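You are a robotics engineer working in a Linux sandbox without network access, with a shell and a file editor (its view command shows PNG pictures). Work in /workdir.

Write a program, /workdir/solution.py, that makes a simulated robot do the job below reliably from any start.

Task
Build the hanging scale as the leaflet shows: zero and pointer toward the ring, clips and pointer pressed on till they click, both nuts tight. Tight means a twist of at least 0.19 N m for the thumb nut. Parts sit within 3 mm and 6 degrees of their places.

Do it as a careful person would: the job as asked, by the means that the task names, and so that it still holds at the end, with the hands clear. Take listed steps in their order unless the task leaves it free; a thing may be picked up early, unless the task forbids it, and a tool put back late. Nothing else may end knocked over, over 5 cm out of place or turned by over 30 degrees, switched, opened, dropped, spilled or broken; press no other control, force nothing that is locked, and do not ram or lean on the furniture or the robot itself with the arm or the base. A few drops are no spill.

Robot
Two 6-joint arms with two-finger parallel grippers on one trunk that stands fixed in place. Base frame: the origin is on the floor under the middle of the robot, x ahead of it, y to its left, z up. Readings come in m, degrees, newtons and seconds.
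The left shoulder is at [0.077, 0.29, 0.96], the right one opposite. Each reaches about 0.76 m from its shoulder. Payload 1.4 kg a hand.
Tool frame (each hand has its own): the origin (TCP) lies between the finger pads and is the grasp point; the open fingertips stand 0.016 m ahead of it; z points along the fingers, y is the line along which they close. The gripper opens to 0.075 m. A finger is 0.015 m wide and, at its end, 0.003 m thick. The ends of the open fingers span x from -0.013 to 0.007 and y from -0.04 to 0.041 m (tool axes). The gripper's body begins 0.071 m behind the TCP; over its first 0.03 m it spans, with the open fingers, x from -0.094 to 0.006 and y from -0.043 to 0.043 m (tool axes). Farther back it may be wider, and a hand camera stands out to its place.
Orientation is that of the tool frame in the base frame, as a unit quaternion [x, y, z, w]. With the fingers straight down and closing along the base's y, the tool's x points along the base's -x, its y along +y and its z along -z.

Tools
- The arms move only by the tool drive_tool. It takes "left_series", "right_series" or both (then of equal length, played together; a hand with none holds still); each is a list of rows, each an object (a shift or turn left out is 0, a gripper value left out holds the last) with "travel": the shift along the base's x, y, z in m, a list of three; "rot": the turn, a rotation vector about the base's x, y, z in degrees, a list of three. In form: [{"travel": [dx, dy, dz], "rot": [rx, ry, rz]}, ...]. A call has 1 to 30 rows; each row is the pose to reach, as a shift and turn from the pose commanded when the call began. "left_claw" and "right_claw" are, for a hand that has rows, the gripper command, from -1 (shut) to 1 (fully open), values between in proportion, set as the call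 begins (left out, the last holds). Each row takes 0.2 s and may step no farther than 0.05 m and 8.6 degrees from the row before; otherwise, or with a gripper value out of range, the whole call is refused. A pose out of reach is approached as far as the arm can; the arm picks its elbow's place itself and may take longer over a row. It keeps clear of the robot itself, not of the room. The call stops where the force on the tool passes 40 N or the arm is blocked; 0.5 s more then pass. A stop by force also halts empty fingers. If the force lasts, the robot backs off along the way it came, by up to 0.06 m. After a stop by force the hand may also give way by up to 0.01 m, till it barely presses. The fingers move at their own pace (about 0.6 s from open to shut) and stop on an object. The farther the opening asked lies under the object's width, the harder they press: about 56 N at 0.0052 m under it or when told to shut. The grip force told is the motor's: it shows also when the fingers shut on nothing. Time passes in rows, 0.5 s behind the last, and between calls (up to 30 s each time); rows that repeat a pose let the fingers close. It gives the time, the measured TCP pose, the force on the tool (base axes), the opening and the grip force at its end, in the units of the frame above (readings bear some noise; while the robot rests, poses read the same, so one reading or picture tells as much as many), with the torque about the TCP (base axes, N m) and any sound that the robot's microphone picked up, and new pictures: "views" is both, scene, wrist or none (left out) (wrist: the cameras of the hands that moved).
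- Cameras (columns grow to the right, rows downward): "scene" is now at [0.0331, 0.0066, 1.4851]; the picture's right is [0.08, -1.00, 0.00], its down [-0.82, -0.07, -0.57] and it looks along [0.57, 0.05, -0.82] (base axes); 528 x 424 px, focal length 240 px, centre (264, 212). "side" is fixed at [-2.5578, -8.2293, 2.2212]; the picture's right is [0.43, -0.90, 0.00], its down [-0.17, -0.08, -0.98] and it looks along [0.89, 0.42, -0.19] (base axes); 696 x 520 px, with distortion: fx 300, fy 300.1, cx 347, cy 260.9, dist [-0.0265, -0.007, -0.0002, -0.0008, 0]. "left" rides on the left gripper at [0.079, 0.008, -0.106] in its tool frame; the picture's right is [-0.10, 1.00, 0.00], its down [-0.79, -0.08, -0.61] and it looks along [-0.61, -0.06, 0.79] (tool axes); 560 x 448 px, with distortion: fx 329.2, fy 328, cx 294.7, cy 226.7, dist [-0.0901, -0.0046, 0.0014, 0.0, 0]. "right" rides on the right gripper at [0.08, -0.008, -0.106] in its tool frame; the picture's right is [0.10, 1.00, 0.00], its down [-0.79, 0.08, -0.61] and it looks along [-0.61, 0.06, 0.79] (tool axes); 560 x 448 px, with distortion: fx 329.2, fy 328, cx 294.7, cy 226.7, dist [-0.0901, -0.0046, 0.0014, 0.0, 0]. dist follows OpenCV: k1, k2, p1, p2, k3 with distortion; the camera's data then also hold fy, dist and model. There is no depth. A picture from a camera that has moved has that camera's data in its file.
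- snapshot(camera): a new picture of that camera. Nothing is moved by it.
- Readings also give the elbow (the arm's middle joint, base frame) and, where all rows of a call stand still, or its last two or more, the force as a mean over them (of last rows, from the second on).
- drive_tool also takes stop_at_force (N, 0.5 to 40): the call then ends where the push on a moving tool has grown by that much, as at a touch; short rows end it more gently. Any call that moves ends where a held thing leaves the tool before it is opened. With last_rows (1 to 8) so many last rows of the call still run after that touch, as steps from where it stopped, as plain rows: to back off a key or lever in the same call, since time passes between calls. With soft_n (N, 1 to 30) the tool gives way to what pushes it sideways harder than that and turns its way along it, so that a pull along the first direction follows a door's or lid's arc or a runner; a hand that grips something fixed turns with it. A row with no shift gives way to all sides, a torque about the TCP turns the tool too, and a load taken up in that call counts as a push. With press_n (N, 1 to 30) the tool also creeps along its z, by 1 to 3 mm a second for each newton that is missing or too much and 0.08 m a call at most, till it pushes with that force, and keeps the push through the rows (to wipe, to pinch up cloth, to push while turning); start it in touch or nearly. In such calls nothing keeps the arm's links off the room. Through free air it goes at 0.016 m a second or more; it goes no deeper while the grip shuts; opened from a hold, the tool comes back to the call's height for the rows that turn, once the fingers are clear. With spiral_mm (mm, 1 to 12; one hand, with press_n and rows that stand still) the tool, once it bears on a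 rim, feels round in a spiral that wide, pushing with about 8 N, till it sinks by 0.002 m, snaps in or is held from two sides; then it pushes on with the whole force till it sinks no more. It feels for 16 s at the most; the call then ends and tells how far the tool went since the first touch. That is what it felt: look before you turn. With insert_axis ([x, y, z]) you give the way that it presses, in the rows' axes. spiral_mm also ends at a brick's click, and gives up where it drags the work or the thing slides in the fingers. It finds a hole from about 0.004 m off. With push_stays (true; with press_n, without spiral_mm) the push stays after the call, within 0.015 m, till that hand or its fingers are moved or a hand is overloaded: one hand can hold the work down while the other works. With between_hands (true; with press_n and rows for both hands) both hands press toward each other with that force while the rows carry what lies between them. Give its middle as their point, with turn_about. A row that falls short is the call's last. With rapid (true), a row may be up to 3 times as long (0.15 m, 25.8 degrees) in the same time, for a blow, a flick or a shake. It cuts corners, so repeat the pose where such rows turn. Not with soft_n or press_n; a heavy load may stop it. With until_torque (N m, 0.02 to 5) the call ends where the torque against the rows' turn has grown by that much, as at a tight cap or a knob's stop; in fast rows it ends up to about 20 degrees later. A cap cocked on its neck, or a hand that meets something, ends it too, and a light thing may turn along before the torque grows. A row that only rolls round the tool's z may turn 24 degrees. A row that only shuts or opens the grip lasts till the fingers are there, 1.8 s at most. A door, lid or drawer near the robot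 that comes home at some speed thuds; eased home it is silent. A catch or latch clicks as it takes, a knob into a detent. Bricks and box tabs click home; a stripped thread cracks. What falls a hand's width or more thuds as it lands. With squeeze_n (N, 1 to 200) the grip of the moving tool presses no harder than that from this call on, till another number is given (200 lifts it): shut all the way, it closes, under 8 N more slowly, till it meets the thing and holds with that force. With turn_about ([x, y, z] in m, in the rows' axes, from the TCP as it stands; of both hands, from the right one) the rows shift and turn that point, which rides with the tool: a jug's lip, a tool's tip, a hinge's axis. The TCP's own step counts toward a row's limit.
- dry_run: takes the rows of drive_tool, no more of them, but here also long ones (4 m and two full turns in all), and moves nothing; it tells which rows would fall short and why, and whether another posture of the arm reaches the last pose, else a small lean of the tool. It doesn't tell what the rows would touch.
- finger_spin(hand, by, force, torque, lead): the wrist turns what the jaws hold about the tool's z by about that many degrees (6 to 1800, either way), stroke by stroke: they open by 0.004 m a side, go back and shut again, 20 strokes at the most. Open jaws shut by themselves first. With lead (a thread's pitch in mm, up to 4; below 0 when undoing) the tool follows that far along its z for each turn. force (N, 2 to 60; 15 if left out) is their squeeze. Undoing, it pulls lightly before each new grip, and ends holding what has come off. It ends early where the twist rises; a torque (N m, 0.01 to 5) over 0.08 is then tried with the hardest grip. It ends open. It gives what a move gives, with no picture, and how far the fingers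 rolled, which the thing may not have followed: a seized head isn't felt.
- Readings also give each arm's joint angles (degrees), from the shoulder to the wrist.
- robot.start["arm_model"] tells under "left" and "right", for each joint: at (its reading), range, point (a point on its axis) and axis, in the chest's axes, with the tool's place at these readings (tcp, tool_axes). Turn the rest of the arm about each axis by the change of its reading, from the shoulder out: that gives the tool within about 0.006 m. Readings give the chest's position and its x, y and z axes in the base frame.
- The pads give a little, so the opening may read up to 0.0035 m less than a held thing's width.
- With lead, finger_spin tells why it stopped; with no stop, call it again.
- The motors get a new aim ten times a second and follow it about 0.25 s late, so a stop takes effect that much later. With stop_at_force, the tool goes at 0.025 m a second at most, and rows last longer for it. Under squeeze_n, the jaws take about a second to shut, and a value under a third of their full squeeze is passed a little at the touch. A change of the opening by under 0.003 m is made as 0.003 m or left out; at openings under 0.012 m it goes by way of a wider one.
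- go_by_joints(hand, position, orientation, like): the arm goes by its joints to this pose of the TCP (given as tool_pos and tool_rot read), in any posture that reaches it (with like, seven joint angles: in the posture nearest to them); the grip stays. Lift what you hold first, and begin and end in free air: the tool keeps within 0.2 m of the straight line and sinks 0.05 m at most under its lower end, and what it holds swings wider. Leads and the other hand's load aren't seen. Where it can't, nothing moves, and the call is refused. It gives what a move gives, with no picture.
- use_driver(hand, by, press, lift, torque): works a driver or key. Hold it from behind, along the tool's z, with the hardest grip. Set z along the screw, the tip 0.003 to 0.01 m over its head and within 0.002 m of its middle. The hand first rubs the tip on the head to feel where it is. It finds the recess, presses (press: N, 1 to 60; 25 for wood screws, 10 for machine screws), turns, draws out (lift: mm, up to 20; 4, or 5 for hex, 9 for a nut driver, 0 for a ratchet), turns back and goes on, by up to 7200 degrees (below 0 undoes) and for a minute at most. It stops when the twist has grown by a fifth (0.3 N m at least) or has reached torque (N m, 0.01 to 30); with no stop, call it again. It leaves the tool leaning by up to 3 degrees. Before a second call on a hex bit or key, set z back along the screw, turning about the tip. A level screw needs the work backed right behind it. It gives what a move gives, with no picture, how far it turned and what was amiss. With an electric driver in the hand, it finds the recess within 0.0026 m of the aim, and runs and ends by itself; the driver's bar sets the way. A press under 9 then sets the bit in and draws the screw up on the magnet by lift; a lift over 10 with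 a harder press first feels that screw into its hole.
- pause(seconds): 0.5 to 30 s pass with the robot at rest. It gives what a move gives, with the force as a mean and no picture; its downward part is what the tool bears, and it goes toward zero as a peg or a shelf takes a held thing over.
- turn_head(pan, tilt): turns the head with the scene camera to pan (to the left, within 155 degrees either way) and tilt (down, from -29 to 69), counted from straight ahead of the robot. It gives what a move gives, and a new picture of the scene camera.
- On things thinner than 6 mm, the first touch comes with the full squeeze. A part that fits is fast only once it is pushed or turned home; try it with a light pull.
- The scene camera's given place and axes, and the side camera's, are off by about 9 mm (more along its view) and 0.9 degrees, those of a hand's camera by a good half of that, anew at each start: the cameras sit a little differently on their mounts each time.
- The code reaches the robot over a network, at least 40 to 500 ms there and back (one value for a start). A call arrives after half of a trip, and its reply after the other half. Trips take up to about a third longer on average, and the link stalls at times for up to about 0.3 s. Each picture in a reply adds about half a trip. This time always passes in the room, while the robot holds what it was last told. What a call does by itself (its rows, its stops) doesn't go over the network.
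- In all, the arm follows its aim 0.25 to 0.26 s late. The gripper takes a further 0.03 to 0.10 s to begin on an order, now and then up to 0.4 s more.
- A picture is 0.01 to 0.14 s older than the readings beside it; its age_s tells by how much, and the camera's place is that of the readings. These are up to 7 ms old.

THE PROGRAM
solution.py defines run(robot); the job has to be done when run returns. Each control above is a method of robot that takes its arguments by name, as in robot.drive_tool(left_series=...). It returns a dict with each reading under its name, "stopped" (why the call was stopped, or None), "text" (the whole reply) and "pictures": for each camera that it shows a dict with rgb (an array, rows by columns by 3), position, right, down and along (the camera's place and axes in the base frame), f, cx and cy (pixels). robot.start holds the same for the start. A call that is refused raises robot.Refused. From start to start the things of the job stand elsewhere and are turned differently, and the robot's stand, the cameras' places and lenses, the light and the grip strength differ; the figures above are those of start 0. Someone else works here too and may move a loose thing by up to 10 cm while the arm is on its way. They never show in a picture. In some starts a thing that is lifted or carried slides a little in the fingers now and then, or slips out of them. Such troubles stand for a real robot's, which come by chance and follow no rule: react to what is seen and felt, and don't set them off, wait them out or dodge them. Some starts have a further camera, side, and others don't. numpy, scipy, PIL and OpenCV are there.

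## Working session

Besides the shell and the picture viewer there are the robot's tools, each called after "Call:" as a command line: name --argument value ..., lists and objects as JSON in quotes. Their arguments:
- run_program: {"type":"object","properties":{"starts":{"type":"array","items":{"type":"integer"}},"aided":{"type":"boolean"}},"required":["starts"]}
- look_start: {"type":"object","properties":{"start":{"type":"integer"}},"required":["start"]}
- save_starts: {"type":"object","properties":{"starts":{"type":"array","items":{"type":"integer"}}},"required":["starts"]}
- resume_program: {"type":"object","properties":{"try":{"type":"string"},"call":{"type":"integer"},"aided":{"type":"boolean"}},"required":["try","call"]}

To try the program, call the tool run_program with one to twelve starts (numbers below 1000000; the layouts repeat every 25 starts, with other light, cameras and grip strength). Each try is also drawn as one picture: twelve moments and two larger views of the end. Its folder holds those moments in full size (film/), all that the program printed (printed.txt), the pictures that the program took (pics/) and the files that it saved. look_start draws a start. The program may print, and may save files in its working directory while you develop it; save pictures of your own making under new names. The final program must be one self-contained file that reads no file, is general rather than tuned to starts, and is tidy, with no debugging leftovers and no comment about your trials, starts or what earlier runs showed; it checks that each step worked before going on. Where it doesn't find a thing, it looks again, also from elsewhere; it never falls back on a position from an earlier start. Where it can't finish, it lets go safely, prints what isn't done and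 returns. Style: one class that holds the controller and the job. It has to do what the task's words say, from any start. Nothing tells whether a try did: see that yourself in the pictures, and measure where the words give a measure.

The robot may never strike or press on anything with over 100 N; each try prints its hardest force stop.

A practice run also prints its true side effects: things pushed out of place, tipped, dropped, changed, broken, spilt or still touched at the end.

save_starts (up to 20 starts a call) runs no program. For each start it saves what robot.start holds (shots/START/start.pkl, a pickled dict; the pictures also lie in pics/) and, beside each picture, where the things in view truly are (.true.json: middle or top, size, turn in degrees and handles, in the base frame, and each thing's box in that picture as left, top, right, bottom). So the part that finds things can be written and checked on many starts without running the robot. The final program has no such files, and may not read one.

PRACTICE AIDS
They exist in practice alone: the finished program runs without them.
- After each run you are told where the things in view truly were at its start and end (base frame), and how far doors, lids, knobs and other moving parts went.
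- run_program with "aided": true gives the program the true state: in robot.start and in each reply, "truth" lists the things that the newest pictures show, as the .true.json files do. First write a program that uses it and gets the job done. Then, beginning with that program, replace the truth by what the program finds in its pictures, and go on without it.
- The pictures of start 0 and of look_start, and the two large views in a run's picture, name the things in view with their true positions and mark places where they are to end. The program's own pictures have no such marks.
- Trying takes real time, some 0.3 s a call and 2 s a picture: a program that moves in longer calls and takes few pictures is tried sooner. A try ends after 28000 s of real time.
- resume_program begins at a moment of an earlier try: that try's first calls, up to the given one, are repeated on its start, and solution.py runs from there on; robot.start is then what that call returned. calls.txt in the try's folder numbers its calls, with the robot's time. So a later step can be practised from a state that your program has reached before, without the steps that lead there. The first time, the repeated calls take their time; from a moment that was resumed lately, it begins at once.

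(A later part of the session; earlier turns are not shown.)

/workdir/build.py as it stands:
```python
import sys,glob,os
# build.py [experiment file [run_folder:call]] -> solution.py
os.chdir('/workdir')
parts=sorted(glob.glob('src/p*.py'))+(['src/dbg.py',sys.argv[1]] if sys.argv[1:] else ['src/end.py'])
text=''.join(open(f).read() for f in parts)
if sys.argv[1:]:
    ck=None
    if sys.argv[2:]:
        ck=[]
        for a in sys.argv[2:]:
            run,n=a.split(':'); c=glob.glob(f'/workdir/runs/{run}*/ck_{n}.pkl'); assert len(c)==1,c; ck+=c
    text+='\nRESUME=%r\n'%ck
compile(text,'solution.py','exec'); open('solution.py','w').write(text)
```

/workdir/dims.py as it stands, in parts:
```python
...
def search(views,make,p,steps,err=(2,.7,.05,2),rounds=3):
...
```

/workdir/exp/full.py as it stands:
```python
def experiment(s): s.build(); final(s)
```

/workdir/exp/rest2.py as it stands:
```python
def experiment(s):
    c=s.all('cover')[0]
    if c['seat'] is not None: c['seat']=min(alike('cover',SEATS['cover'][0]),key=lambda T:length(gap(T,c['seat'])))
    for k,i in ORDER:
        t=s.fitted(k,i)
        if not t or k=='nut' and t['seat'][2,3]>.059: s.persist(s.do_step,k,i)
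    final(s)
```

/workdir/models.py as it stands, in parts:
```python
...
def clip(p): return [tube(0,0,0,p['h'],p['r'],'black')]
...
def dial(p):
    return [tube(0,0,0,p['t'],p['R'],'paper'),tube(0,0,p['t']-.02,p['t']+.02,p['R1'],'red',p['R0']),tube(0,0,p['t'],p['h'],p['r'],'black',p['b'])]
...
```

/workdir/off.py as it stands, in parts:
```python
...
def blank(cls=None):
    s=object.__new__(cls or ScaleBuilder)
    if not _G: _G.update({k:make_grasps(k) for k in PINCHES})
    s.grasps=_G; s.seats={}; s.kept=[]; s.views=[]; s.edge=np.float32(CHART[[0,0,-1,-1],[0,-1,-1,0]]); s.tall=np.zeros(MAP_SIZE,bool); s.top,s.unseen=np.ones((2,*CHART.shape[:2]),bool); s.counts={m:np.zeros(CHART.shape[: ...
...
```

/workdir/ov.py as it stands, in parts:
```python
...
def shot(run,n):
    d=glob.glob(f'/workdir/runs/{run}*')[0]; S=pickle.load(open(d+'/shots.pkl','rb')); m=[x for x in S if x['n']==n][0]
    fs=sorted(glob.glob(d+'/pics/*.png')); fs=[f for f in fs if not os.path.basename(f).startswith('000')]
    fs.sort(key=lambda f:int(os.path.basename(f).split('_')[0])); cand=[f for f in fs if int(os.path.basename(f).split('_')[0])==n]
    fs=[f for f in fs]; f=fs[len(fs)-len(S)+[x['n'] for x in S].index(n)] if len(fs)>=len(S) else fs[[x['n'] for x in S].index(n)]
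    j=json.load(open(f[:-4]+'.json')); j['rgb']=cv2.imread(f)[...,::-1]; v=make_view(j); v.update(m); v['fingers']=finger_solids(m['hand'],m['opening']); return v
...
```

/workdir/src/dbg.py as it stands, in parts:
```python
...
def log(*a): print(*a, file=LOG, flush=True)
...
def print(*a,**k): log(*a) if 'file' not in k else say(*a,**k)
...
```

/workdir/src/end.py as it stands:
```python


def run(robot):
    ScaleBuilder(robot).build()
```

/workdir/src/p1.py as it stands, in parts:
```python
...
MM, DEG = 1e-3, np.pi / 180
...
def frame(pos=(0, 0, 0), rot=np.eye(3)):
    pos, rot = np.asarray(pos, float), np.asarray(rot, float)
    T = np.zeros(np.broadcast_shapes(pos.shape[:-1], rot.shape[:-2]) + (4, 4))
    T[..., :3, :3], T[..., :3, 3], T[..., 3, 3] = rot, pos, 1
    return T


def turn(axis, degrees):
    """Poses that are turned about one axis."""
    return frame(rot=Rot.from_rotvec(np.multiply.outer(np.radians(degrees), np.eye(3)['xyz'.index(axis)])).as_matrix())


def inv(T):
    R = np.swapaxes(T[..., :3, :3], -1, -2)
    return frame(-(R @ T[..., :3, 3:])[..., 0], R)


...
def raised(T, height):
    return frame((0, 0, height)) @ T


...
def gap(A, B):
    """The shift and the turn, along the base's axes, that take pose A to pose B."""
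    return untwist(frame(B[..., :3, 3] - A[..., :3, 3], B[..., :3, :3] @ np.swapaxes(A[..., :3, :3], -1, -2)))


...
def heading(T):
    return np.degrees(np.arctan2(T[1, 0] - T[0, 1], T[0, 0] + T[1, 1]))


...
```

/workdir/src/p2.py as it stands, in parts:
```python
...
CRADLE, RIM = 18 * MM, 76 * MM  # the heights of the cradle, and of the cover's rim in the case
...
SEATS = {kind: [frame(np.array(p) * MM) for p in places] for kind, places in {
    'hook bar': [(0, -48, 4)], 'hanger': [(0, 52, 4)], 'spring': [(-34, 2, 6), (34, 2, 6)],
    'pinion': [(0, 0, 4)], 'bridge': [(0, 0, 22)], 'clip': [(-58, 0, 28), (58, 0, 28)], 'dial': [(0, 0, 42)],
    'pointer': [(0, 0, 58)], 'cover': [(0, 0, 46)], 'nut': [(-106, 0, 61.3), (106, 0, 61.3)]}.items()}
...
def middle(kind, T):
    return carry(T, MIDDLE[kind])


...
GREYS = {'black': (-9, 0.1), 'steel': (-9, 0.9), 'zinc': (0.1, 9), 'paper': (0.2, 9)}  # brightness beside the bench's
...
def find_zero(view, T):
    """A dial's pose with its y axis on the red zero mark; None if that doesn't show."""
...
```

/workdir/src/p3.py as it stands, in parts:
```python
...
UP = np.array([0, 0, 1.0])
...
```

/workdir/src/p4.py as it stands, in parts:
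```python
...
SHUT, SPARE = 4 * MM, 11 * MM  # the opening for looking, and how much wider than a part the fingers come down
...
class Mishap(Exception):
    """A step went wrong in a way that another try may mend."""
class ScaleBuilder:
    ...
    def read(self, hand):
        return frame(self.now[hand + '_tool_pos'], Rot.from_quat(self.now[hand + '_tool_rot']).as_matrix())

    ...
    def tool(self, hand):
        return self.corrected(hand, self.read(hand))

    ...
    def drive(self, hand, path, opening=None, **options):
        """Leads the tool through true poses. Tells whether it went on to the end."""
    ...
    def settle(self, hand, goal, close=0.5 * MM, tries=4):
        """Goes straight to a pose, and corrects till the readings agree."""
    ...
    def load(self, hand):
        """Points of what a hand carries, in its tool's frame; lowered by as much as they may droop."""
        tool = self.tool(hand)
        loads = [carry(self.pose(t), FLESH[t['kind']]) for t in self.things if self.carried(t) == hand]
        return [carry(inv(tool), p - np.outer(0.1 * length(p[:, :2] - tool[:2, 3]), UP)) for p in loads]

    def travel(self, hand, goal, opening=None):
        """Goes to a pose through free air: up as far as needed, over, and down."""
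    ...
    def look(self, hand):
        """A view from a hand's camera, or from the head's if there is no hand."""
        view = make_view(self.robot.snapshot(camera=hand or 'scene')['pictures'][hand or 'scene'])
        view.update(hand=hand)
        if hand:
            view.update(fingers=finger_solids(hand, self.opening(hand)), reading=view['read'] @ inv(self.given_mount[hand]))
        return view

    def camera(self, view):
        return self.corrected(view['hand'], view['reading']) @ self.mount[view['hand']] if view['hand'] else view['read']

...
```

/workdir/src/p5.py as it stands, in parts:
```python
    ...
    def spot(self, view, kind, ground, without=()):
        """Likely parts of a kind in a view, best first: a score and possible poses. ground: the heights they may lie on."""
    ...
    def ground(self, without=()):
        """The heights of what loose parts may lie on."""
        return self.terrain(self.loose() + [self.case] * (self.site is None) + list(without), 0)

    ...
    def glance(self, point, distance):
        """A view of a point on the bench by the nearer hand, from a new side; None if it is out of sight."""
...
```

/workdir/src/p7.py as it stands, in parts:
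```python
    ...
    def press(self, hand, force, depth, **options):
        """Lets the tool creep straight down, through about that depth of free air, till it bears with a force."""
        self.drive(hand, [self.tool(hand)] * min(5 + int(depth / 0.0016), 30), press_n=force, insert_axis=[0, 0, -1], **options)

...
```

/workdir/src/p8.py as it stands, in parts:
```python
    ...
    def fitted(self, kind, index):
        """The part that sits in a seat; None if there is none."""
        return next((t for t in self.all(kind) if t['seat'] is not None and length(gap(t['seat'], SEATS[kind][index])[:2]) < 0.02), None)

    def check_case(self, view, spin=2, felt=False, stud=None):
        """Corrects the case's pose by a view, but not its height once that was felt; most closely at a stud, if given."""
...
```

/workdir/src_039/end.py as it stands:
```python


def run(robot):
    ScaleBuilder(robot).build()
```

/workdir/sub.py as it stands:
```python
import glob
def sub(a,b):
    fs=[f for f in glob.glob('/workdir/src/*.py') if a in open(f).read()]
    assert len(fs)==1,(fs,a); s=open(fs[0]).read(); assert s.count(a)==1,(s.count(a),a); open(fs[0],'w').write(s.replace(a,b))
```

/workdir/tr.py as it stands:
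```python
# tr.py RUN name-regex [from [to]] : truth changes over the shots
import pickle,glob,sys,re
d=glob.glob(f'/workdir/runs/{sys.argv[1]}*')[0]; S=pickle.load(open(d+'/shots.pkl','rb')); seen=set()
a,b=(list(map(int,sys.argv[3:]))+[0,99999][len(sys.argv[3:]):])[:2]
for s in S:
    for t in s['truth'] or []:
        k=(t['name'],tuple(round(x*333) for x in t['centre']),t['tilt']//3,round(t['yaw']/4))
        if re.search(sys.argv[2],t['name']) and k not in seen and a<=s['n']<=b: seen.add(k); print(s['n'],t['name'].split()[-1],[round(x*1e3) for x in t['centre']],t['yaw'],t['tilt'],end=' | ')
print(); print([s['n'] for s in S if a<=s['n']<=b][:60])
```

Call:
resume_program --try "runs/043_start101" --call 869 --aided true

```text
start 101: the program ran to its end; ended at 1626 s after 8 calls; force stops 0; side effects: scale nut0 is still touched; scale cover is still touched; picture: runs/045_start101/film.png
truly, at the start (base frame, m): ring hanger middle [0.38, -0.341, 0.748], turned 132.0 degrees; hook bar middle [0.61, -0.223, 0.748], turned 91.0 degrees; coil spring middle [0.504, -0.358, 0.746], turned 180.0 degrees; coil spring middle [0.409, -0.163, 0.746], turned -175.0 degrees; brass pinion middle [0.47, 0.145, 0.778], turned -90.0 degrees; bearing bridge middle [0.47, 0.292, 0.76], turned -90.0 degrees; scale dial middle [0.635, -0.494, 0.745], turned -101.0 degrees; glazed cover middle [0.685, 0.278, 0.755], turned 88.0 degrees; scale pointer middle [0.703, -0.332, 0.746], turned -81.0 degrees; push clip middle [0.473, 0.478, 0.746], turned 177.0 degrees; thumb nut middle [0.429, 0.288, 0.761], turned -94.0 degrees; push clip middle [0.447, 0.033, 0.746], turned 124.0 degrees; thumb nut middle [0.371, 0.15, 0.753], turned 180.0 degrees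; scale case middle [0.575, -0.05, 0.791], turned -90.0 degrees
truly, at the end (base frame, m): ring hanger middle [0.391, -0.248, 0.752], turned -175.0 degrees; hook bar middle [0.376, -0.096, 0.752], turned -175.0 degrees; brass pinion middle [0.382, -0.156, 0.774], turned -54.0 degrees; scale dial middle [0.382, -0.155, 0.787], turned -173.0 degrees; glazed cover middle [0.381, -0.157, 0.801], turned 5.0 degrees; scale pointer middle [0.384, -0.178, 0.803], turned -175.0 degrees; thumb nut middle [0.488, -0.146, 0.817], turned 92.0 degrees; thumb nut middle [0.371, 0.15, 0.753], turned 180.0 degrees; scale case middle [0.382, -0.156, 0.773], turned -175.0 degrees; leaflet middle [0.91, -0.136, 0.873], turned -104.0 degrees
4 views, clock 1626 calls 794 cpu 1 MB 105
```

```bash
cd /workdir && grep -E "RES|Error" runs/045_start101/log.txt | cut -c1-190
```

```text
RES right 0 2 118.97640650331368 17 [ 494.1 -137.4  831.8]
RES back t=1618.5 [ 485.6 -131.3  827.2] F [ 5.5  7.2 -1.2] [-1.1 -1.8 -3.7] [(' nut', [0.488, -0.146, 0.817], 92.0), ('case', [0.382, -0.156, 0.773], -175.0)]
RES pause t=1620.8 [ 485.6 -131.4  827.2] F [ 4.7  5.6 -0.5] [-0.5 -1.7 -3.3] [(' nut', [0.488, -0.146, 0.817], 92.0), ('case', [0.382, -0.156, 0.773], -175.0)]
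RES pause t=1623.2 [ 485.5 -131.4  827.2] F [ 3.8  5.9 -0.4] [-0.5 -1.6 -3.3] [(' nut', [0.488, -0.146, 0.817], 92.0), ('case', [0.382, -0.156, 0.773], -175.0)]
RES pause t=1625.5 [ 485.5 -131.4  827.2] F [ 2.3  4.1 -0.9] [-0.5 -1.5 -3.1] [(' nut', [0.488, -0.146, 0.817], 92.0), ('case', [0.382, -0.156, 0.773], -175.0)]
```

```bash
cd /workdir; cat > ed.tmp.py <<'E'
from sub import sub
sub("if material in (*GREYS, 'wood') else 1","if material in DULL else 1")
sub("""# brightness beside the bench's
""","""# brightness beside the bench's
DULL = ('black', 'steel', 'zinc', 'wood')
""")
sub('''        case, ground = self.case, self.ground([self.case])
        for distance in (0.3, 0.36, 0.4, 0.33):
            view = self.glance(middle('case', case['T']), distance)
            guesses = [T for _, poses in self.spot(view, 'case', ground, [case])[:1] for T in poses[0] @ turn('z', [0, 180])] if view else []
            guesses = [case['T']] * bool(view) + [T for T in guesses if T[:3, 0] @ case['T'][:3, 0] > 0]
            fits = [self.see(view, case, (12, 12, 6, 8), 40, T @ turn('z', spin)) for T in guesses for spin in (0, 7, -7)]
            found = max(fits, key=lambda found: found['share'], default=dict(share=0))
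            if found['share'] > 0.5:
                case['T'], self.views = found['T'], []
                return
        raise RuntimeError('the case is lost from sight')
''','''        for distance in (0.3, 0.36, 0.4, 0.33, 0.3):
            view = self.glance(middle('case', self.case['T']), distance)
            if view and self.place_case(view):
                self.views = []
                return
        raise RuntimeError('the case is lost from sight')

    def place_case(self, view):
        """Finds the case in a view, by its dial once that is in, though it may have been pushed and turned."""
        case, own = self.case, [t for t in self.things if t is self.case or t['seat'] is not None]
        kind, rise = ('dial', SEATS['dial'][0][2, 3]) if self.fitted('dial', 0) else ('case', 0)
        places = [poses[0][:3, 3] - rise * UP for _, poses in self.spot(view, kind, self.ground([case]) + rise, own)[:1]]
        fits = [self.see(view, case, (12, 12, 6, 8), 40, case['T'] @ turn('z', spin)) for spin in (0, 7, -7)]
        for place in places if max(found['share'] for found in fits) < 0.65 else ():
            fits += [self.see(view, case, (8, 5, 2, 6), 25, frame(place) @ turn('z', heading(case['T']) + spin)) for spin in range(-63, 64, 7)]
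        found = max(fits, key=lambda found: found['share'])
        if found['share'] > 0.48:
            case['T'] = found['T']
        return found['share'] > 0.48
''')
sub('''        rim = frame((-0.026 * np.sign(seat[0, 3]), 0, RIM - seat[2, 3])) @ seat
''','''        rim = rim_by(seat)
''')
sub('''def close_range(kind):''','''def rim_by(seat):
    """The place on the cover's rim that is next to a nut's seat."""
    return frame((-0.026 * np.sign(seat[0, 3]), 0, RIM - seat[2, 3])) @ seat


def close_range(kind):''')
sub('''        self.travel(hand, raised(self.case['T'] @ poses[0], 0.03), 0.038)
        for stroke in range(120):
            if (snug or stroke % 2 == 0) and not self.check_case(self.look(hand), 2, stroke > 0, seat):
                break
''','''        self.touch_rim(hand, rim_by(seat) @ frame(-GRIP * UP) @ inv(seat) @ poses[0])
        self.travel(hand, raised(self.case['T'] @ poses[0], 0.03), WIDE)
        for stroke in range(120):
            if (snug or stroke % 2 == 0) and not self.check_case(self.look(hand), 2, True, seat):
                break
''')
sub('''            back = poses[round(turned / (7.5 * DEG))::-1]
            self.drive(hand, [self.tool(hand)] * 2 + list(self.case['T'] @ back), 0.036)
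''','''            back = self.case['T'] @ poses[max(round(turned / (7.5 * DEG)), 0)::-1]
            back[:, :3, 3] += np.outer(np.linspace(1, 0, len(back)), gap(back[0], self.tool(hand))[:3] * (1, 1, 0)) + 6 * MM * UP
            self.drive(hand, [self.tool(hand), self.tool(hand), back[0], *back], WIDE)
''')
sub('''    def tighten(self, index):''','''    def touch_rim(self, hand, tool):
        """Touches the cover's rim with shut fingers, in this pose in the case, to learn just how high it is for this arm."""
        self.travel(hand, raised(self.case['T'] @ tool, 0.035), SHUT)
        if not self.check_case(self.look(hand)):
            raise Mishap('the case has moved')
        self.settle(hand, raised(self.case['T'] @ tool, 0.01), MM, 2)
        self.press(hand, 3, 0.015)
        self.case['T'] = raised(self.case['T'], np.clip(gap(self.case['T'] @ tool, self.tool(hand))[2] + MM / 2, -7 * MM, 7 * MM))

    def tighten(self, index):''')
sub("SPINS = frame(0.019 * UP) @","GRIP, WIDE = 19 * MM, 44 * MM  # how high over a nut's seat the fingertips turn it, and their opening between strokes\nSPINS = frame(GRIP * UP) @")
sub("for n in('fit_part','tighten')","for n in('fit_part','tighten')")
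E
python ed.tmp.py; cat > pc.py <<'E'
# pc.py RUN shots.. : place_case offline
import sys
exec(open('/workdir/ov.py').read().split("if __name__")[0])
run=sys.argv[1]; d=glob.glob(f'/workdir/runs/{run}*')[0]; st=pickle.load(open(sys.argv[2],'rb'))['state']
for n in sys.argv[3:]:
    v=shot(run,int(n)); s=blank(); s.__dict__.update(st); s.mount={v['hand']:v['mount']}; s.camera=lambda v:v['camera']
    C=[T for k,T,hh,se in v['poses'] if k=='case'][0]
    s.things=[dict(kind=k,T=P,hand=None,seat=inv(C)@P if se else None) for k,P,hh,se in v['poses']]
    see=s.see; sh=[]
    def f(*a,**k): r=see(*a,**k); sh.append(round(r['share'],2)); return r
    s.see=f; import time; t=time.time(); ok=s.place_case(v)
    print(n,ok,s.case['T'][:3,3]*1e3,round(heading(s.case['T'])),sorted(map(float,sh))[-4:],len(sh),'%.1fs'%(time.time()-t),[(x['centre'],x['yaw']) for x in v['truth'] if 'case' in x['name']])
E
python pc.py 043_start101 runs/042_start101/ck_786.pkl 880 882 884 886 876; python pc.py 042_start101 runs/042_start101/ck_786.pkl 1047 1050 1053
```

```text
880 True [ 392.2 -159.4  738.9] -180 [0.65, 0.66, 0.66, 0.85] 22 3.2s [([0.392, -0.155, 0.773], -180.0)]
882 False [400.1 -84.4 736.6] 149 [0.27, 0.27, 0.29] 3 0.6s [([0.392, -0.155, 0.773], -180.0)]
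884 True [ 395.2 -157.6  735.2] -180 [0.63, 0.63, 0.77, 0.79] 22 3.5s [([0.392, -0.155, 0.773], -180.0)]
886 True [ 393.4 -154.8  736.9] 180 [0.76, 0.8, 0.81, 0.85] 22 3.6s [([0.392, -0.155, 0.773], -180.0)]
876 True [ 393.9 -158.7  738.9] 87 [0.56, 0.57, 0.59, 0.6] 22 4.4s [([0.392, -0.155, 0.773], -180.0)]
1047 True [ 411.  -166.6  738. ] 96 [0.73, 0.75, 0.75, 0.75] 22 4.2s [([0.41, -0.164, 0.773], -174.0)]
1050 True [ 416.5 -164.5  739.5] 101 [0.73, 0.75, 0.75, 0.75] 22 3.8s [([0.41, -0.164, 0.773], -174.0)]
1053 False [ 404.3 -102.4  735.4] 151 [0.26, 0.27, 0.28] 3 0.7s [([0.41, -0.164, 0.773], -174.0)]
```

```bash
cd /workdir && cat > ed.tmp.py <<'E'
from sub import sub
sub('''        case, own = self.case, [t for t in self.things if t is self.case or t['seat'] is not None]
        kind, rise = ('dial', SEATS['dial'][0][2, 3]) if self.fitted('dial', 0) else ('case', 0)
        places = [poses[0][:3, 3] - rise * UP for _, poses in self.spot(view, kind, self.ground([case]) + rise, own)[:1]]
        fits = [self.see(view, case, (12, 12, 6, 8), 40, case['T'] @ turn('z', spin)) for spin in (0, 7, -7)]
        for place in places if max(found['share'] for found in fits) < 0.65 else ():
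            fits += [self.see(view, case, (8, 5, 2, 6), 25, frame(place) @ turn('z', heading(case['T']) + spin)) for spin in range(-63, 64, 7)]
        found = max(fits, key=lambda found: found['share'])
        if found['share'] > 0.48:
            case['T'] = found['T']
        return found['share'] > 0.48
''','''        case, dial, guesses = self.case, self.fitted('dial', 0), [self.case['T']]
        kind, seat = ('dial', dial['seat']) if dial else ('case', np.eye(4))
        own = [t for t in self.things if t is case or t['seat'] is not None]
        for _, poses in self.spot(view, kind, self.ground([case]) + seat[2, 3], own)[:1]:
            guesses.append(max(poses[0] @ inv(seat) @ turn('z', [0, 180]), key=lambda T: T[:3, 0] @ case['T'][:3, 0]))
        fits = [self.see(view, case, (12, 12, 6, 8), 40, T @ turn('z', spin)) for T in guesses for spin in (0, 7, -7)]
        found = max(fits, key=lambda found: found['share'])
        if dial:
            zero = find_zero(view, found['seen'] @ seat)
            found = dict(share=0) if zero is None else self.see(view, case, (3, 2, 1, 3), 12, self.camera(view) @ zero @ inv(seat))
        if found['share'] > 0.5:
            case['T'] = found['T']
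        return found['share'] > 0.5
''')
E
python ed.tmp.py; python pc.py 043_start101 runs/042_start101/ck_786.pkl 880 882 884 886 876; python pc.py 042_start101 runs/042_start101/ck_786.pkl 1047 1050 1053; python build.py exp/rest2.py 042_start101:786
```

```text
880 False [400.1 -84.4 736.6] 149 [0.08, 0.64, 0.66, 0.67] 6 1.1s [([0.392, -0.155, 0.773], -180.0)]
882 False [400.1 -84.4 736.6] 149 [0.27, 0.27, 0.29] 3 0.7s [([0.392, -0.155, 0.773], -180.0)]
884 True [ 395.2 -157.7  735. ] -180 [0.63, 0.66, 0.77, 0.77] 7 1.2s [([0.392, -0.155, 0.773], -180.0)]
886 True [ 393.4 -154.7  736.9] 180 [0.75, 0.81, 0.84, 0.85] 7 1.2s [([0.392, -0.155, 0.773], -180.0)]
876 False [400.1 -84.4 736.6] 149 [0.1, 0.58, 0.58, 0.59] 6 1.2s [([0.392, -0.155, 0.773], -180.0)]
1047 False [ 404.3 -102.4  735.4] 151 [0.11, 0.58, 0.65, 0.75] 6 1.1s [([0.41, -0.164, 0.773], -174.0)]
1050 False [ 404.3 -102.4  735.4] 151 [0.11, 0.58, 0.59, 0.68] 6 1.0s [([0.41, -0.164, 0.773], -174.0)]
1053 False [ 404.3 -102.4  735.4] 151 [0.24, 0.26, 0.27, 0.28] 4 0.8s [([0.41, -0.164, 0.773], -174.0)]
```

Call:
resume_program --try "runs/042_start101" --call 786 --aided true

```text
start 101: the program ran to its end; ended at 2199 s after 373 calls; force stops 0; side effects: none; picture: runs/046_start101/film.png
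truly, at the start (base frame, m): ring hanger middle [0.38, -0.341, 0.748], turned 132.0 degrees; hook bar middle [0.61, -0.223, 0.748], turned 91.0 degrees; coil spring middle [0.504, -0.358, 0.746], turned 180.0 degrees; coil spring middle [0.409, -0.163, 0.746], turned -175.0 degrees; brass pinion middle [0.47, 0.145, 0.778], turned -90.0 degrees; bearing bridge middle [0.47, 0.292, 0.76], turned -90.0 degrees; scale dial middle [0.635, -0.494, 0.745], turned -101.0 degrees; glazed cover middle [0.685, 0.278, 0.755], turned 88.0 degrees; scale pointer middle [0.703, -0.332, 0.746], turned -81.0 degrees; push clip middle [0.473, 0.478, 0.746], turned 177.0 degrees; thumb nut middle [0.429, 0.288, 0.761], turned -94.0 degrees; push clip middle [0.447, 0.033, 0.746], turned 124.0 degrees; thumb nut middle [0.371, 0.15, 0.753], turned 180.0 degrees; scale case middle [0.575, -0.05, 0.791], turned -90.0 degrees
truly, at the end (base frame, m): ring hanger middle [0.356, -0.153, 0.752], turned 146.0 degrees; hook bar middle [0.441, -0.026, 0.752], turned 146.0 degrees; brass pinion middle [0.407, -0.076, 0.774], turned -94.0 degrees; scale dial middle [0.408, -0.075, 0.787], turned 148.0 degrees; glazed cover middle [0.408, -0.076, 0.801], turned -34.0 degrees; scale pointer middle [0.395, -0.094, 0.803], turned 146.0 degrees; thumb nut middle [0.495, -0.135, 0.812], turned 50.0 degrees; thumb nut middle [0.32, -0.016, 0.812], turned 28.0 degrees; scale case middle [0.407, -0.076, 0.773], turned 146.0 degrees
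70 views, clock 2199 calls 1159 cpu 31 MB 164
```

```bash
cd /workdir && grep -vE "^  see" runs/046_start101/log.txt | grep -E "^> [^r]|Trying|RELEASE|FINAL|Error|call [0-9]+ drive_tool ..press|STOP" | cut -c1-330 | head -50; grep -c until_torque runs/046_start101/log.txt; python tr.py 046_start101 "case" | head -1| cut -c1-500
```

```text
> draw_back [call 786]
> fit_part nut 0 [call 786]
> take nut [call 786]
> put nut [call 796]
> take nut [call 805]
> gauge nut [call 817]
  call 825 drive_tool {'press_n': 3} r [ 474.8 -124.7  852.1] F [4.  3.  4.7] w 24.5 51.2 
> insert nut [call 828]
  call 849 drive_tool {'press_n': 4} r [ 498.8 -137.   838. ] F [4.1 2.1 6. ] w 24.5 50.9 
RELEASE nut #853 est [0. 0. 0.] true [-0.2 -0.1  0.2 -0.   0. ]
> tighten 0 [call 853]
  call 858 drive_tool {'press_n': 3} r [ 473.7 -121.7  829.6] F [-0.6 -1.1  4.9] w 4.8 0.1 
  STOP 964 drive_tool stopped in row 5 (right hand): the torque grew by the amount asked; the commanded pose is now the measured one
  STOP 969 drive_tool stopped in row 9 (right hand): the torque grew by the amount asked; the commanded pose is now the measured one
RELEASE nut #972 est [0. 0. 0.] true [-0.5  0.4 -0.  -0.   0. ]
> draw_back [call 972]
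> fit_part nut 1 [call 972]
> take nut [call 972]
> seek nut [call 975]
> take nut [call 977]
> put nut [call 988]
> take nut [call 996]
> gauge nut [call 1007]
  call 1013 drive_tool {'press_n': 3} l [342.7 -40.2 852.2] F [ 2.3 -0.1  4.8] w 24.7 51.3 
> insert nut [call 1016]
  call 1037 drive_tool {'press_n': 4} l [318.1 -24.5 838.4] F [-0.8  1.1  6.2] w 24.7 51.0 
RELEASE nut #1041 est [0. 0. 0.] true [ 0.5  1.5  0.2 -0.   0. ]
> tighten 1 [call 1041]
  call 1045 drive_tool {'press_n': 3} l [339.7 -40.6 830.9] F [-1.7  1.9  5.2] w 3.6 0.1 
  STOP 1146 drive_tool stopped in row 5 (left hand): the torque grew by the amount asked; the commanded pose is now the measured one
  STOP 1152 drive_tool stopped in row 3 (left hand): the torque grew by the amount asked; the commanded pose is now the measured one
RELEASE nut #1155 est [0. 0. 0.] true [-0.3 -1.1  0.  -0.   0. ]
FINAL hook bar [-0.2 -1.  -0.5  0.   0. ] | hanger [-0.8 -0.1  0.   0.   0. ] | spring n/a | spring n/a | pinion [0. 0. 0. 0. 0.] | bridge n/a | clip n/a | clip n/a | dial [-0.3 -1.4 -0.5  2.   0. ] | pointer [-0.1  0.6 -1.   0.   0. ] | cover [-0.8 -0.6  0.   0.   0. ] | nut [ 0.1 -0.3 -5.8 -0.   0. ] | nut [-0.3 -1.1 -5.8 -0. 
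40
788 case [403, -81, 773] 149.0 0 | 850 case [403, -82, 773] 150.0 0 | 872 case [404, -82, 773] 151.0 0 | 1038 case [407, -80, 773] 150.0 0 | 1047 case [402, -77, 773] 149.0 0 | 1078 case [403, -76, 773] 148.0 0 | 1089 case [404, -75, 773] 147.0 0 | 1142 case [407, -75, 773] 146.0 0 | 
```

```bash
cd /workdir; cat > ed.tmp.py <<'E'
from sub import sub
sub('''        if dial:
            zero = find_zero(view, found['seen'] @ seat)
            found = dict(share=0) if zero is None else self.see(view, case, (3, 2, 1, 3), 12, self.camera(view) @ zero @ inv(seat))
        if found['share'] > 0.5:
            case['T'] = found['T']
        return found['share'] > 0.5
''','''        zero = find_zero(view, found['seen'] @ seat) if dial else None
        if zero is not None:
            found = self.see(view, case, (3, 2, 1, 3), 12, self.camera(view) @ zero @ inv(seat))
        if found['share'] > 0.5:
            case['T'] = found['T']
        return found['share'] > 0.5 and (zero is not None or not dial)
''')
sub("for distance in (0.3, 0.36, 0.4, 0.33, 0.3):","for distance in (0.3, 0.36, 0.4, 0.33, 0.3, 0.27, 0.35):")
E
python ed.tmp.py; python build.py exp/full.py; free -m | head -2; du -sh runs | cut -f1; df -h /workdir | tail -1
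```

```text
               total        used        free      shared  buff/cache   available
Mem:            3984         293        3765          13          99        3691
2.6G
/dev/vda        252G  4.2G   78G   6% /
```

Call:
run_program --starts '[107,108,109,110,111,112,113,114]' --aided true

```text
start 107: the program ran to its end; ended at 989 s after 612 calls; force stops 1, the hardest at 46 N; side effects: scale case tipped; scale case on the floor; scale hanger on the floor; scale hook on the floor; scale spring0 on the floor; scale spring1 on the floor; picture: runs/047_start107/film.png
truly, at the start (base frame, m): ring hanger middle [0.508, -0.321, 0.748], turned -4.0 degrees; hook bar middle [0.677, -0.221, 0.748], turned -97.0 degrees; coil spring middle [0.463, -0.171, 0.746], turned 39.0 degrees; coil spring middle [0.451, -0.03, 0.746], turned 155.0 degrees; brass pinion middle [0.52, 0.195, 0.778], turned -90.0 degrees; bearing bridge middle [0.52, 0.342, 0.76], turned -90.0 degrees; scale dial middle [0.726, -0.419, 0.745], turned -158.0 degrees; glazed cover middle [0.753, 0.272, 0.755], turned -106.0 degrees; scale pointer middle [0.593, -0.447, 0.746], turned 178.0 degrees; push clip middle [0.503, 0.108, 0.746], turned 79.0 degrees; thumb nut middle [0.415, 0.374, 0.753], turned 52.0 degrees; thumb nut middle [0.507, 0.454, 0.753], turned 0.0 degrees
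truly, at the end (base frame, m): ring hanger middle [0.111, 0.18, 0.048], turned -57.0 degrees; hook bar middle [0.198, 0.284, 0.008], turned -42.0 degrees; brass pinion middle [0.037, 0.249, 0.006], turned -102.0 degrees; bearing bridge middle [0.52, 0.342, 0.76], turned -90.0 degrees; scale dial middle [0.726, -0.419, 0.745], turned -158.0 degrees; glazed cover middle [0.753, 0.272, 0.755], turned -106.0 degrees; scale pointer middle [0.593, -0.447, 0.746], turned 178.0 degrees; push clip middle [0.432, 0.221, 0.746], turned 91.0 degrees; thumb nut middle [0.415, 0.374, 0.753], turned 52.0 degrees; push clip middle [0.57, 0.222, 0.746], turned 143.0 degrees; thumb nut middle [0.507, 0.454, 0.753], turned 0.0 degrees
186 views, clock 989 calls 612 cpu 76 MB 219

start 108: the program ran to its end; ended at 2022 s after 1232 calls; force stops 0; side effects: none; picture: runs/047_start108/film.png
truly, at the start (base frame, m): ring hanger middle [0.47, -0.483, 0.748], turned -102.0 degrees; hook bar middle [0.637, -0.154, 0.748], turned -95.0 degrees; coil spring middle [0.464, -0.037, 0.746], turned 0.0 degrees; coil spring middle [0.47, -0.165, 0.746], turned -128.0 degrees; brass pinion middle [0.47, 0.245, 0.778], turned -90.0 degrees; bearing bridge middle [0.47, 0.392, 0.76], turned -90.0 degrees; scale dial middle [0.703, -0.355, 0.745], turned 143.0 degrees; glazed cover middle [0.745, 0.417, 0.755], turned -63.0 degrees; scale pointer middle [0.44, -0.353, 0.746], turned 125.0 degrees; push clip middle [0.47, 0.524, 0.746], turned -151.0 degrees; thumb nut middle [0.423, 0.216, 0.761], turned -106.0 degrees; push clip middle [0.422, 0.273, 0.754], turned -132.0 degrees; thumb nut middle [0.418, 0.412, 0.761], turned 151.0 degrees; scale case middle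 [0.575, 0.05, 0.791], turned -90.0 degrees
truly, at the end (base frame, m): ring hanger middle [0.444, -0.048, 0.752], turned -140.0 degrees; hook bar middle [0.345, 0.07, 0.752], turned -140.0 degrees; scale dial middle [0.384, 0.024, 0.787], turned -139.0 degrees; glazed cover middle [0.383, 0.023, 0.801], turned -140.0 degrees; scale pointer middle [0.398, 0.006, 0.803], turned -140.0 degrees; thumb nut middle [0.302, -0.045, 0.812], turned 28.0 degrees; thumb nut middle [0.465, 0.091, 0.812], turned -65.0 degrees
342 views, clock 2022 calls 1232 cpu 151 MB 239

start 109: the program ran to its end; ended at 945 s after 632 calls; force stops 0; side effects: none; picture: runs/047_start109/film.png
truly, at the start (base frame, m): ring hanger middle [0.528, -0.372, 0.748], turned -17.0 degrees; hook bar middle [0.676, -0.2, 0.748], turned -92.0 degrees; coil spring middle [0.716, -0.007, 0.746], turned -160.0 degrees; coil spring middle [0.418, -0.062, 0.746], turned 85.0 degrees; brass pinion middle [0.47, 0.195, 0.778], turned -90.0 degrees; bearing bridge middle [0.436, 0.342, 0.751], turned -93.0 degrees; scale dial middle [0.707, -0.436, 0.745], turned -95.0 degrees; glazed cover middle [0.637, 0.371, 0.755], turned 72.0 degrees; scale pointer middle [0.541, -0.503, 0.746], turned 17.0 degrees; push clip middle [0.374, 0.394, 0.746], turned -132.0 degrees; thumb nut middle [0.478, 0.473, 0.753], turned -178.0 degrees; push clip middle [0.432, 0.509, 0.746], turned 166.0 degrees; thumb nut middle [0.394, 0.115, 0.753], turned -10.0 degrees; scale case middle [0.575, 0.0, 0.791], turned -90.0 degrees
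truly, at the end (base frame, m): ring hanger middle [0.359, 0.068, 0.752], turned 32.0 degrees; hook bar middle [0.445, -0.061, 0.761], turned 18.0 degrees; coil spring middle [0.716, -0.007, 0.746], turned -160.0 degrees; coil spring middle [0.38, -0.225, 0.747], turned 0.0 degrees; brass pinion middle [0.47, 0.195, 0.778], turned -90.0 degrees; bearing bridge middle [0.436, 0.342, 0.751], turned -93.0 degrees; scale dial middle [0.707, -0.436, 0.745], turned -95.0 degrees; glazed cover middle [0.637, 0.371, 0.755], turned 72.0 degrees; scale pointer middle [0.541, -0.503, 0.746], turned 17.0 degrees; push clip middle [0.374, 0.394, 0.746], turned -132.0 degrees; thumb nut middle [0.478, 0.473, 0.753], turned -178.0 degrees; push clip middle [0.432, 0.509, 0.746], turned 166.0 degrees; thumb nut middle [0.394, 0.115, 0.753], turned -10.0 degrees
182 views, clock 945 calls 632 cpu 85 MB 213

start 110: the program ran to its end; ended at 2168 s after 1192 calls; force stops 0; side effects: none; picture: runs/047_start110/film.png
truly, at the start (base frame, m): ring hanger middle [0.48, -0.23, 0.748], turned -168.0 degrees; hook bar middle [0.618, -0.1, 0.748], turned -88.0 degrees; coil spring middle [0.429, -0.101, 0.746], turned -71.0 degrees; coil spring middle [0.443, 0.012, 0.746], turned 22.0 degrees; brass pinion middle [0.47, 0.295, 0.778], turned -90.0 degrees; bearing bridge middle [0.461, 0.386, 0.759], turned -85.0 degrees; scale dial middle [0.766, -0.333, 0.745], turned -18.0 degrees; glazed cover middle [0.689, 0.475, 0.755], turned -49.0 degrees; scale pointer middle [0.428, -0.372, 0.746], turned 173.0 degrees; push clip middle [0.408, 0.148, 0.746], turned -44.0 degrees; thumb nut middle [0.424, 0.196, 0.753], turned 159.0 degrees; push clip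 middle [0.402, 0.241, 0.746], turned -144.0 degrees; thumb nut middle [0.352, 0.317, 0.753], turned 150.0 degrees; scale case middle [0.575, 0.1, 0.791], turned -90.0 degrees
truly, at the end (base frame, m): ring hanger middle [0.465, -0.069, 0.752], turned -130.0 degrees; hook bar middle [0.347, 0.03, 0.752], turned -130.0 degrees; scale dial middle [0.394, -0.009, 0.787], turned -131.0 degrees; glazed cover middle [0.394, -0.009, 0.801], turned -130.0 degrees; scale pointer middle [0.411, -0.024, 0.803], turned -131.0 degrees; thumb nut middle [0.326, -0.091, 0.812], turned 45.0 degrees; thumb nut middle [0.462, 0.071, 0.812], turned 18.0 degrees
320 views, clock 2168 calls 1192 cpu 146 MB 250

start 111: the program ran to its end; ended at 2304 s after 1606 calls; force stops 0; side effects: none; picture: runs/047_start111/film.png
truly, at the start (base frame, m): ring hanger middle [0.402, -0.275, 0.748], turned 110.0 degrees; hook bar middle [0.567, -0.281, 0.748], turned -106.0 degrees; coil spring middle [0.401, -0.175, 0.746], turned -100.0 degrees; coil spring middle [0.435, -0.046, 0.746], turned -31.0 degrees; brass pinion middle [0.47, 0.145, 0.778], turned -90.0 degrees; bearing bridge middle [0.45, 0.243, 0.759], turned -95.0 degrees; scale dial middle [0.619, -0.462, 0.745], turned 19.0 degrees; glazed cover middle [0.693, 0.238, 0.755], turned -81.0 degrees; scale pointer middle [0.423, -0.523, 0.746], turned 45.0 degrees; push clip middle [0.555, 0.133, 0.746], turned 95.0 degrees; thumb nut middle [0.359, 0.002, 0.753], turned -63.0 degrees; push clip middle [0.446, 0.029, 0.746], turned -180.0 degrees; thumb nut middle [0.362, -0.111, 0.753], turned 123.0 degrees; scale case middle [0.575, -0.05, 0.791], turned -90.0 degrees
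truly, at the end (base frame, m): ring hanger middle [0.406, -0.055, 0.752], turned -159.0 degrees; hook bar middle [0.353, 0.089, 0.752], turned -160.0 degrees; scale dial middle [0.373, 0.031, 0.787], turned -159.0 degrees; glazed cover middle [0.375, 0.031, 0.801], turned 20.0 degrees; scale pointer middle [0.382, 0.011, 0.803], turned -159.0 degrees; thumb nut middle [0.474, 0.067, 0.812], turned -179.0 degrees; thumb nut middle [0.274, -0.005, 0.812], turned -155.0 degrees
404 views, clock 2304 calls 1606 cpu 150 MB 227

start 112: the program ran to its end; ended at 1031 s after 625 calls; force stops 0; side effects: none; picture: runs/047_start112/film.png
truly, at the start (base frame, m): ring hanger middle [0.419, -0.278, 0.748], turned -88.0 degrees; hook bar middle [0.71, -0.206, 0.748], turned 38.0 degrees; coil spring middle [0.446, -0.08, 0.746], turned 123.0 degrees; coil spring middle [0.431, 0.084, 0.746], turned -123.0 degrees; brass pinion middle [0.47, 0.245, 0.778], turned -90.0 degrees; bearing bridge middle [0.462, 0.364, 0.76], turned -95.0 degrees; scale dial middle [0.71, -0.402, 0.745], turned 1.0 degrees; glazed cover middle [0.725, 0.401, 0.755], turned -157.0 degrees; scale pointer middle [0.427, -0.148, 0.746], turned -95.0 degrees; push clip middle [0.431, 0.459, 0.754], turned -130.0 degrees; thumb nut middle [0.403, -0.007, 0.753], turned -163.0 degrees; thumb nut middle [0.372, 0.296, 0.753], turned -82.0 degrees; scale case middle [0.575, 0.05, 0.791], turned -90.0 degrees
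truly, at the end (base frame, m): ring hanger middle [0.443, 0.022, 0.752], turned -135.0 degrees; hook bar middle [0.334, 0.129, 0.752], turned -134.0 degrees; coil spring middle [0.356, 0.061, 0.753], turned 46.0 degrees; coil spring middle [0.403, 0.11, 0.753], turned -134.0 degrees; brass pinion middle [0.377, 0.087, 0.774], turned -131.0 degrees; bearing bridge middle [0.378, 0.087, 0.765], turned 45.0 degrees; scale dial middle [0.71, -0.402, 0.745], turned 1.0 degrees; glazed cover middle [0.725, 0.401, 0.755], turned -157.0 degrees; scale pointer middle [0.427, -0.148, 0.746], turned -95.0 degrees; push clip middle [0.431, 0.459, 0.754], turned -130.0 degrees; thumb nut middle [0.421, -0.202, 0.753], turned -1.0 degrees; push clip middle [0.609, 0.218, 0.746], turned 130.0 degrees; thumb nut middle [0.372, 0.296, 0.753], turned -82.0 degrees; scale case middle [0.377, 0.087, 0.773], turned -135.0 degrees
192 views, clock 1031 calls 625 cpu 88 MB 227

start 113: the program ran to its end; ended at 1705 s after 1126 calls; force stops 0; side effects: none; picture: runs/047_start113/film.png
truly, at the start (base frame, m): ring hanger middle [0.506, -0.126, 0.748], turned 156.0 degrees; hook bar middle [0.718, -0.108, 0.748], turned -76.0 degrees; coil spring middle [0.489, 0.001, 0.746], turned -88.0 degrees; coil spring middle [0.484, -0.28, 0.746], turned -3.0 degrees; brass pinion middle [0.52, 0.295, 0.778], turned -90.0 degrees; bearing bridge middle [0.481, 0.386, 0.751], turned -86.0 degrees; scale dial middle [0.624, -0.337, 0.745], turned -94.0 degrees; glazed cover middle [0.77, 0.445, 0.755], turned 43.0 degrees; scale pointer middle [0.502, -0.458, 0.746], turned 89.0 degrees; push clip middle [0.424, 0.294, 0.746], turned -63.0 degrees; thumb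 nut middle [0.464, 0.485, 0.761], turned -7.0 degrees; thumb nut middle [0.501, 0.173, 0.753], turned -36.0 degrees
truly, at the end (base frame, m): hook bar middle [0.412, -0.166, 0.752], turned -77.0 degrees; scale dial middle [0.469, -0.152, 0.787], turned -77.0 degrees; glazed cover middle [0.47, -0.153, 0.801], turned -77.0 degrees; scale pointer middle [0.492, -0.147, 0.803], turned -77.0 degrees; thumb nut middle [0.464, 0.485, 0.761], turned -7.0 degrees; thumb nut middle [0.431, 0.061, 0.751], turned 114.0 degrees; scale case middle [0.47, -0.152, 0.773], turned -77.0 degrees
348 views, clock 1704 calls 1126 cpu 145 MB 227

start 114: the program ran to its end; ended at 1361 s after 887 calls; force stops 0; side effects: none; picture: runs/047_start114/film.png
truly, at the start (base frame, m): ring hanger middle [0.579, -0.335, 0.748], turned 15.0 degrees; hook bar middle [0.711, -0.197, 0.748], turned -81.0 degrees; coil spring middle [0.492, -0.328, 0.746], turned -170.0 degrees; coil spring middle [0.501, -0.163, 0.746], turned 3.0 degrees; brass pinion middle [0.57, 0.195, 0.778], turned -90.0 degrees; bearing bridge middle [0.551, 0.291, 0.759], turned -82.0 degrees; scale dial middle [0.738, -0.424, 0.745], turned -89.0 degrees; glazed cover middle [0.779, 0.417, 0.755], turned 77.0 degrees; scale pointer middle [0.526, -0.524, 0.746], turned 119.0 degrees; push clip middle [0.469, 0.32, 0.746], turned 14.0 degrees; thumb nut middle [0.507, 0.51, 0.753], turned 31.0 degrees; push clip middle [0.53, 0.113, 0.746], turned 62.0 degrees; thumb nut middle [0.522, 0.045, 0.753], turned -66.0 degrees
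truly, at the end (base frame, m): ring hanger middle [0.575, -0.181, 0.752], turned -76.0 degrees; hook bar middle [0.427, -0.22, 0.752], turned -75.0 degrees; scale dial middle [0.486, -0.205, 0.787], turned -74.0 degrees; glazed cover middle [0.47, 0.65, 0.747], turned 61.0 degrees; scale pointer middle [0.507, -0.199, 0.803], turned -75.0 degrees; thumb nut middle [0.507, 0.51, 0.753], turned 31.0 degrees; thumb nut middle [0.522, 0.045, 0.753], turned -66.0 degrees; scale case middle [0.485, -0.205, 0.773], turned -75.0 degrees
278 views, clock 1361 calls 887 cpu 99 MB 223
```

```bash
cd /workdir; cat > why.py <<'E'
import sys,glob,re
for d in sorted(glob.glob(f'/workdir/runs/{sys.argv[1]}*')):
    L=open(d+'/log.txt').read().split('\n'); print('==',d[-12:]); step=n=''
    for l in L:
        m=re.search(r'\[call (\d+)\]',l)
        if m: n=m[1]
        if l.startswith('> fit_part') or l.startswith('> move_case') or l.startswith('> tighten'): step=l.split('[')[0][2:].replace('fit_part ','')
        if l.startswith(('Trying','Stopped','While','The scale')) or 'STOP' in l and 'torque grew' not in l: print('  ',step,n,l.strip()[:110])
        if l.startswith('FINAL'):
            print('  ',' '.join(re.sub(r'\s+',' ',p) for p in l.split('|') if any(k in p for k in('dial','pointer','nut')) and 'n/a' not in p)[:170])
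E
python why.py 047
```

```text
== 047_start107
   pinion 0  351 STOP 453 drive_tool stopped in row 5 (left hand): it sank and bears again, or is held from two sides; the comm
   pinion 0  351 STOP 557 drive_tool stopped in row 5 (left hand): it sank and bears again, or is held from two sides; the comm
   pinion 0  351 Trying again: the pinion does not go on.
   pinion 0  561 STOP 568 drive_tool stopped in row 4 (left hand): the force on the tool passed its limit at 46 N (the readings
   pinion 0  593 Stopped, as the case is lost from sight. Not fitted: pinion, bridge, clip, clip, dial, pointer, cover, nut, nu
   
== 047_start108
   pinion 0  328 STOP 364 drive_tool stopped in row 5 (left hand): it sank and bears again, or is held from two sides; the comm
   dial 0  479 Trying again: the case has moved.
   nut 0  643 Trying again: the nut has slipped.
   nut 1  923 Trying again: the nut does not go on.
   tighten 1  1089 The scale is built.
    dial [-1.4 -0.1 -0.5 1. 0. ]   pointer [-0.6 1.7 -1. 0. 0. ]   nut [-0.5 0.6 -5.8 0. 0. ]   nut [-0.2 0. -5.8 0. 0. ]
== 047_start109
   hook bar 0  150 STOP 151 drive_tool stopped in row 16 (right hand): the held thing left the tool; the commanded pose is now th
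   hook bar 0  150 Trying again: the arm met something on its way, or lost its load.
   spring 0  281 STOP 291 drive_tool stopped in row 2 (right hand): the held thing left the tool; the commanded pose is now the
   spring 0  281 Trying again: the hand met something, or lost its load.
   spring 0  333 Trying again: the spring has slipped.
   spring 0  388 Trying again: the case has moved.
   spring 0  448 STOP 499 drive_tool stopped in row 5 (right hand): it sank and bears again, or is held from two sides; the com
   spring 0  448 Trying again: the case has moved.
   spring 0  566 Trying again: the spring has slipped.
   spring 0  607 Trying again: the spring has slipped.
   spring 0  607 Stopped, as a step failed again and again. Not fitted: spring, spring, pinion, bridge, clip, clip, dial, point
    dial [ 47.8 -517.2 -42.5 -125. 0. ]   pointer [-134.2 -512.7 -58. -13. 0. ]   nut [158.2 116.5 -64.8 -0. 90. ]   nut [-53.8 116.5 -64.8 -0. 90. ]
== 047_start110
   pinion 0  331 STOP 375 drive_tool stopped in row 5 (left hand): it sank and bears again, or is held from two sides; the comm
   dial 0  516 STOP 526 drive_tool stopped in row 2 (right hand): the held thing left the tool; the commanded pose is now the
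   dial 0  516 Trying again: the hand met something, or lost its load.
   nut 0  706 Trying again: the nut does not go on.
   tighten 1  1074 The scale is built.
    dial [-0.8 -0.6 -0.5 -1. 0. ]   pointer [-0.6 1. -1. -1. 0. ]   nut [ 0.2 0. -5.8 0. 0. ]   nut [-0.2 -0. -5.8 0. 0. ]
== 047_start111
   pinion 0  387 Trying again: the case has moved.
   pinion 0  413 STOP 418 drive_tool stopped in row 5 (left hand): the held thing left the tool; the commanded pose is now the 
   cover 0  855 Trying again: the cover does not go on.
   tighten 1  1390 The scale is built.
    dial [ 0.9 -0.3 -0.5 1. 0. ]   pointer [-0.3 0.5 -1. 1. 0. ]   nut [-0.3 0.4 -5.8 -0. 0. ]   nut [ 0.3 -0.4 -5.8 0. 0. ]
== 047_start112
   pinion 0  337 Trying again: the pinion has slipped.
   pinion 0  364 Trying again: the pinion has slipped.
   clip 0  621 Stopped, as the clip is out of reach. Not fitted: clip, clip, dial, pointer, cover, nut, nut
    dial [110.3 581.2 -42.5 136. 0. ]   pointer [144.3 185.4 -58. 40. 0. ]   nut [ -38.2 -151.3 -64.8 0. 90. ]   nut [ 67.2 235.5 -64.8 0. 90. ]
== 047_start113
   nut 0  895 Trying again: the nut has slipped.
   nut 0  1120 Stopped, as the nut could not be picked up. Not fitted: nut, nut
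    dial [-0.2 -1. -0.5 0. 0. ]   pointer [ 0.1 1.6 -1. 0. 0. ]   nut [-110.3 9.9 -66.8 -0. 71. ]   nut [-322.3 9.9 -66.8 -0. 71. ]
== 047_start114
   cover 0  843 Stopped, as no cover found. Not fitted: cover, nut, nut
    dial [ 0.3 1. -0.5 1. 0. ]   pointer [-0.1 1.8 -1. 0. 0. ]   nut [-125.9 100.4 -64.8 0. 90. ]   nut [-337.9 100.4 -64.8 0. 90. ]
```

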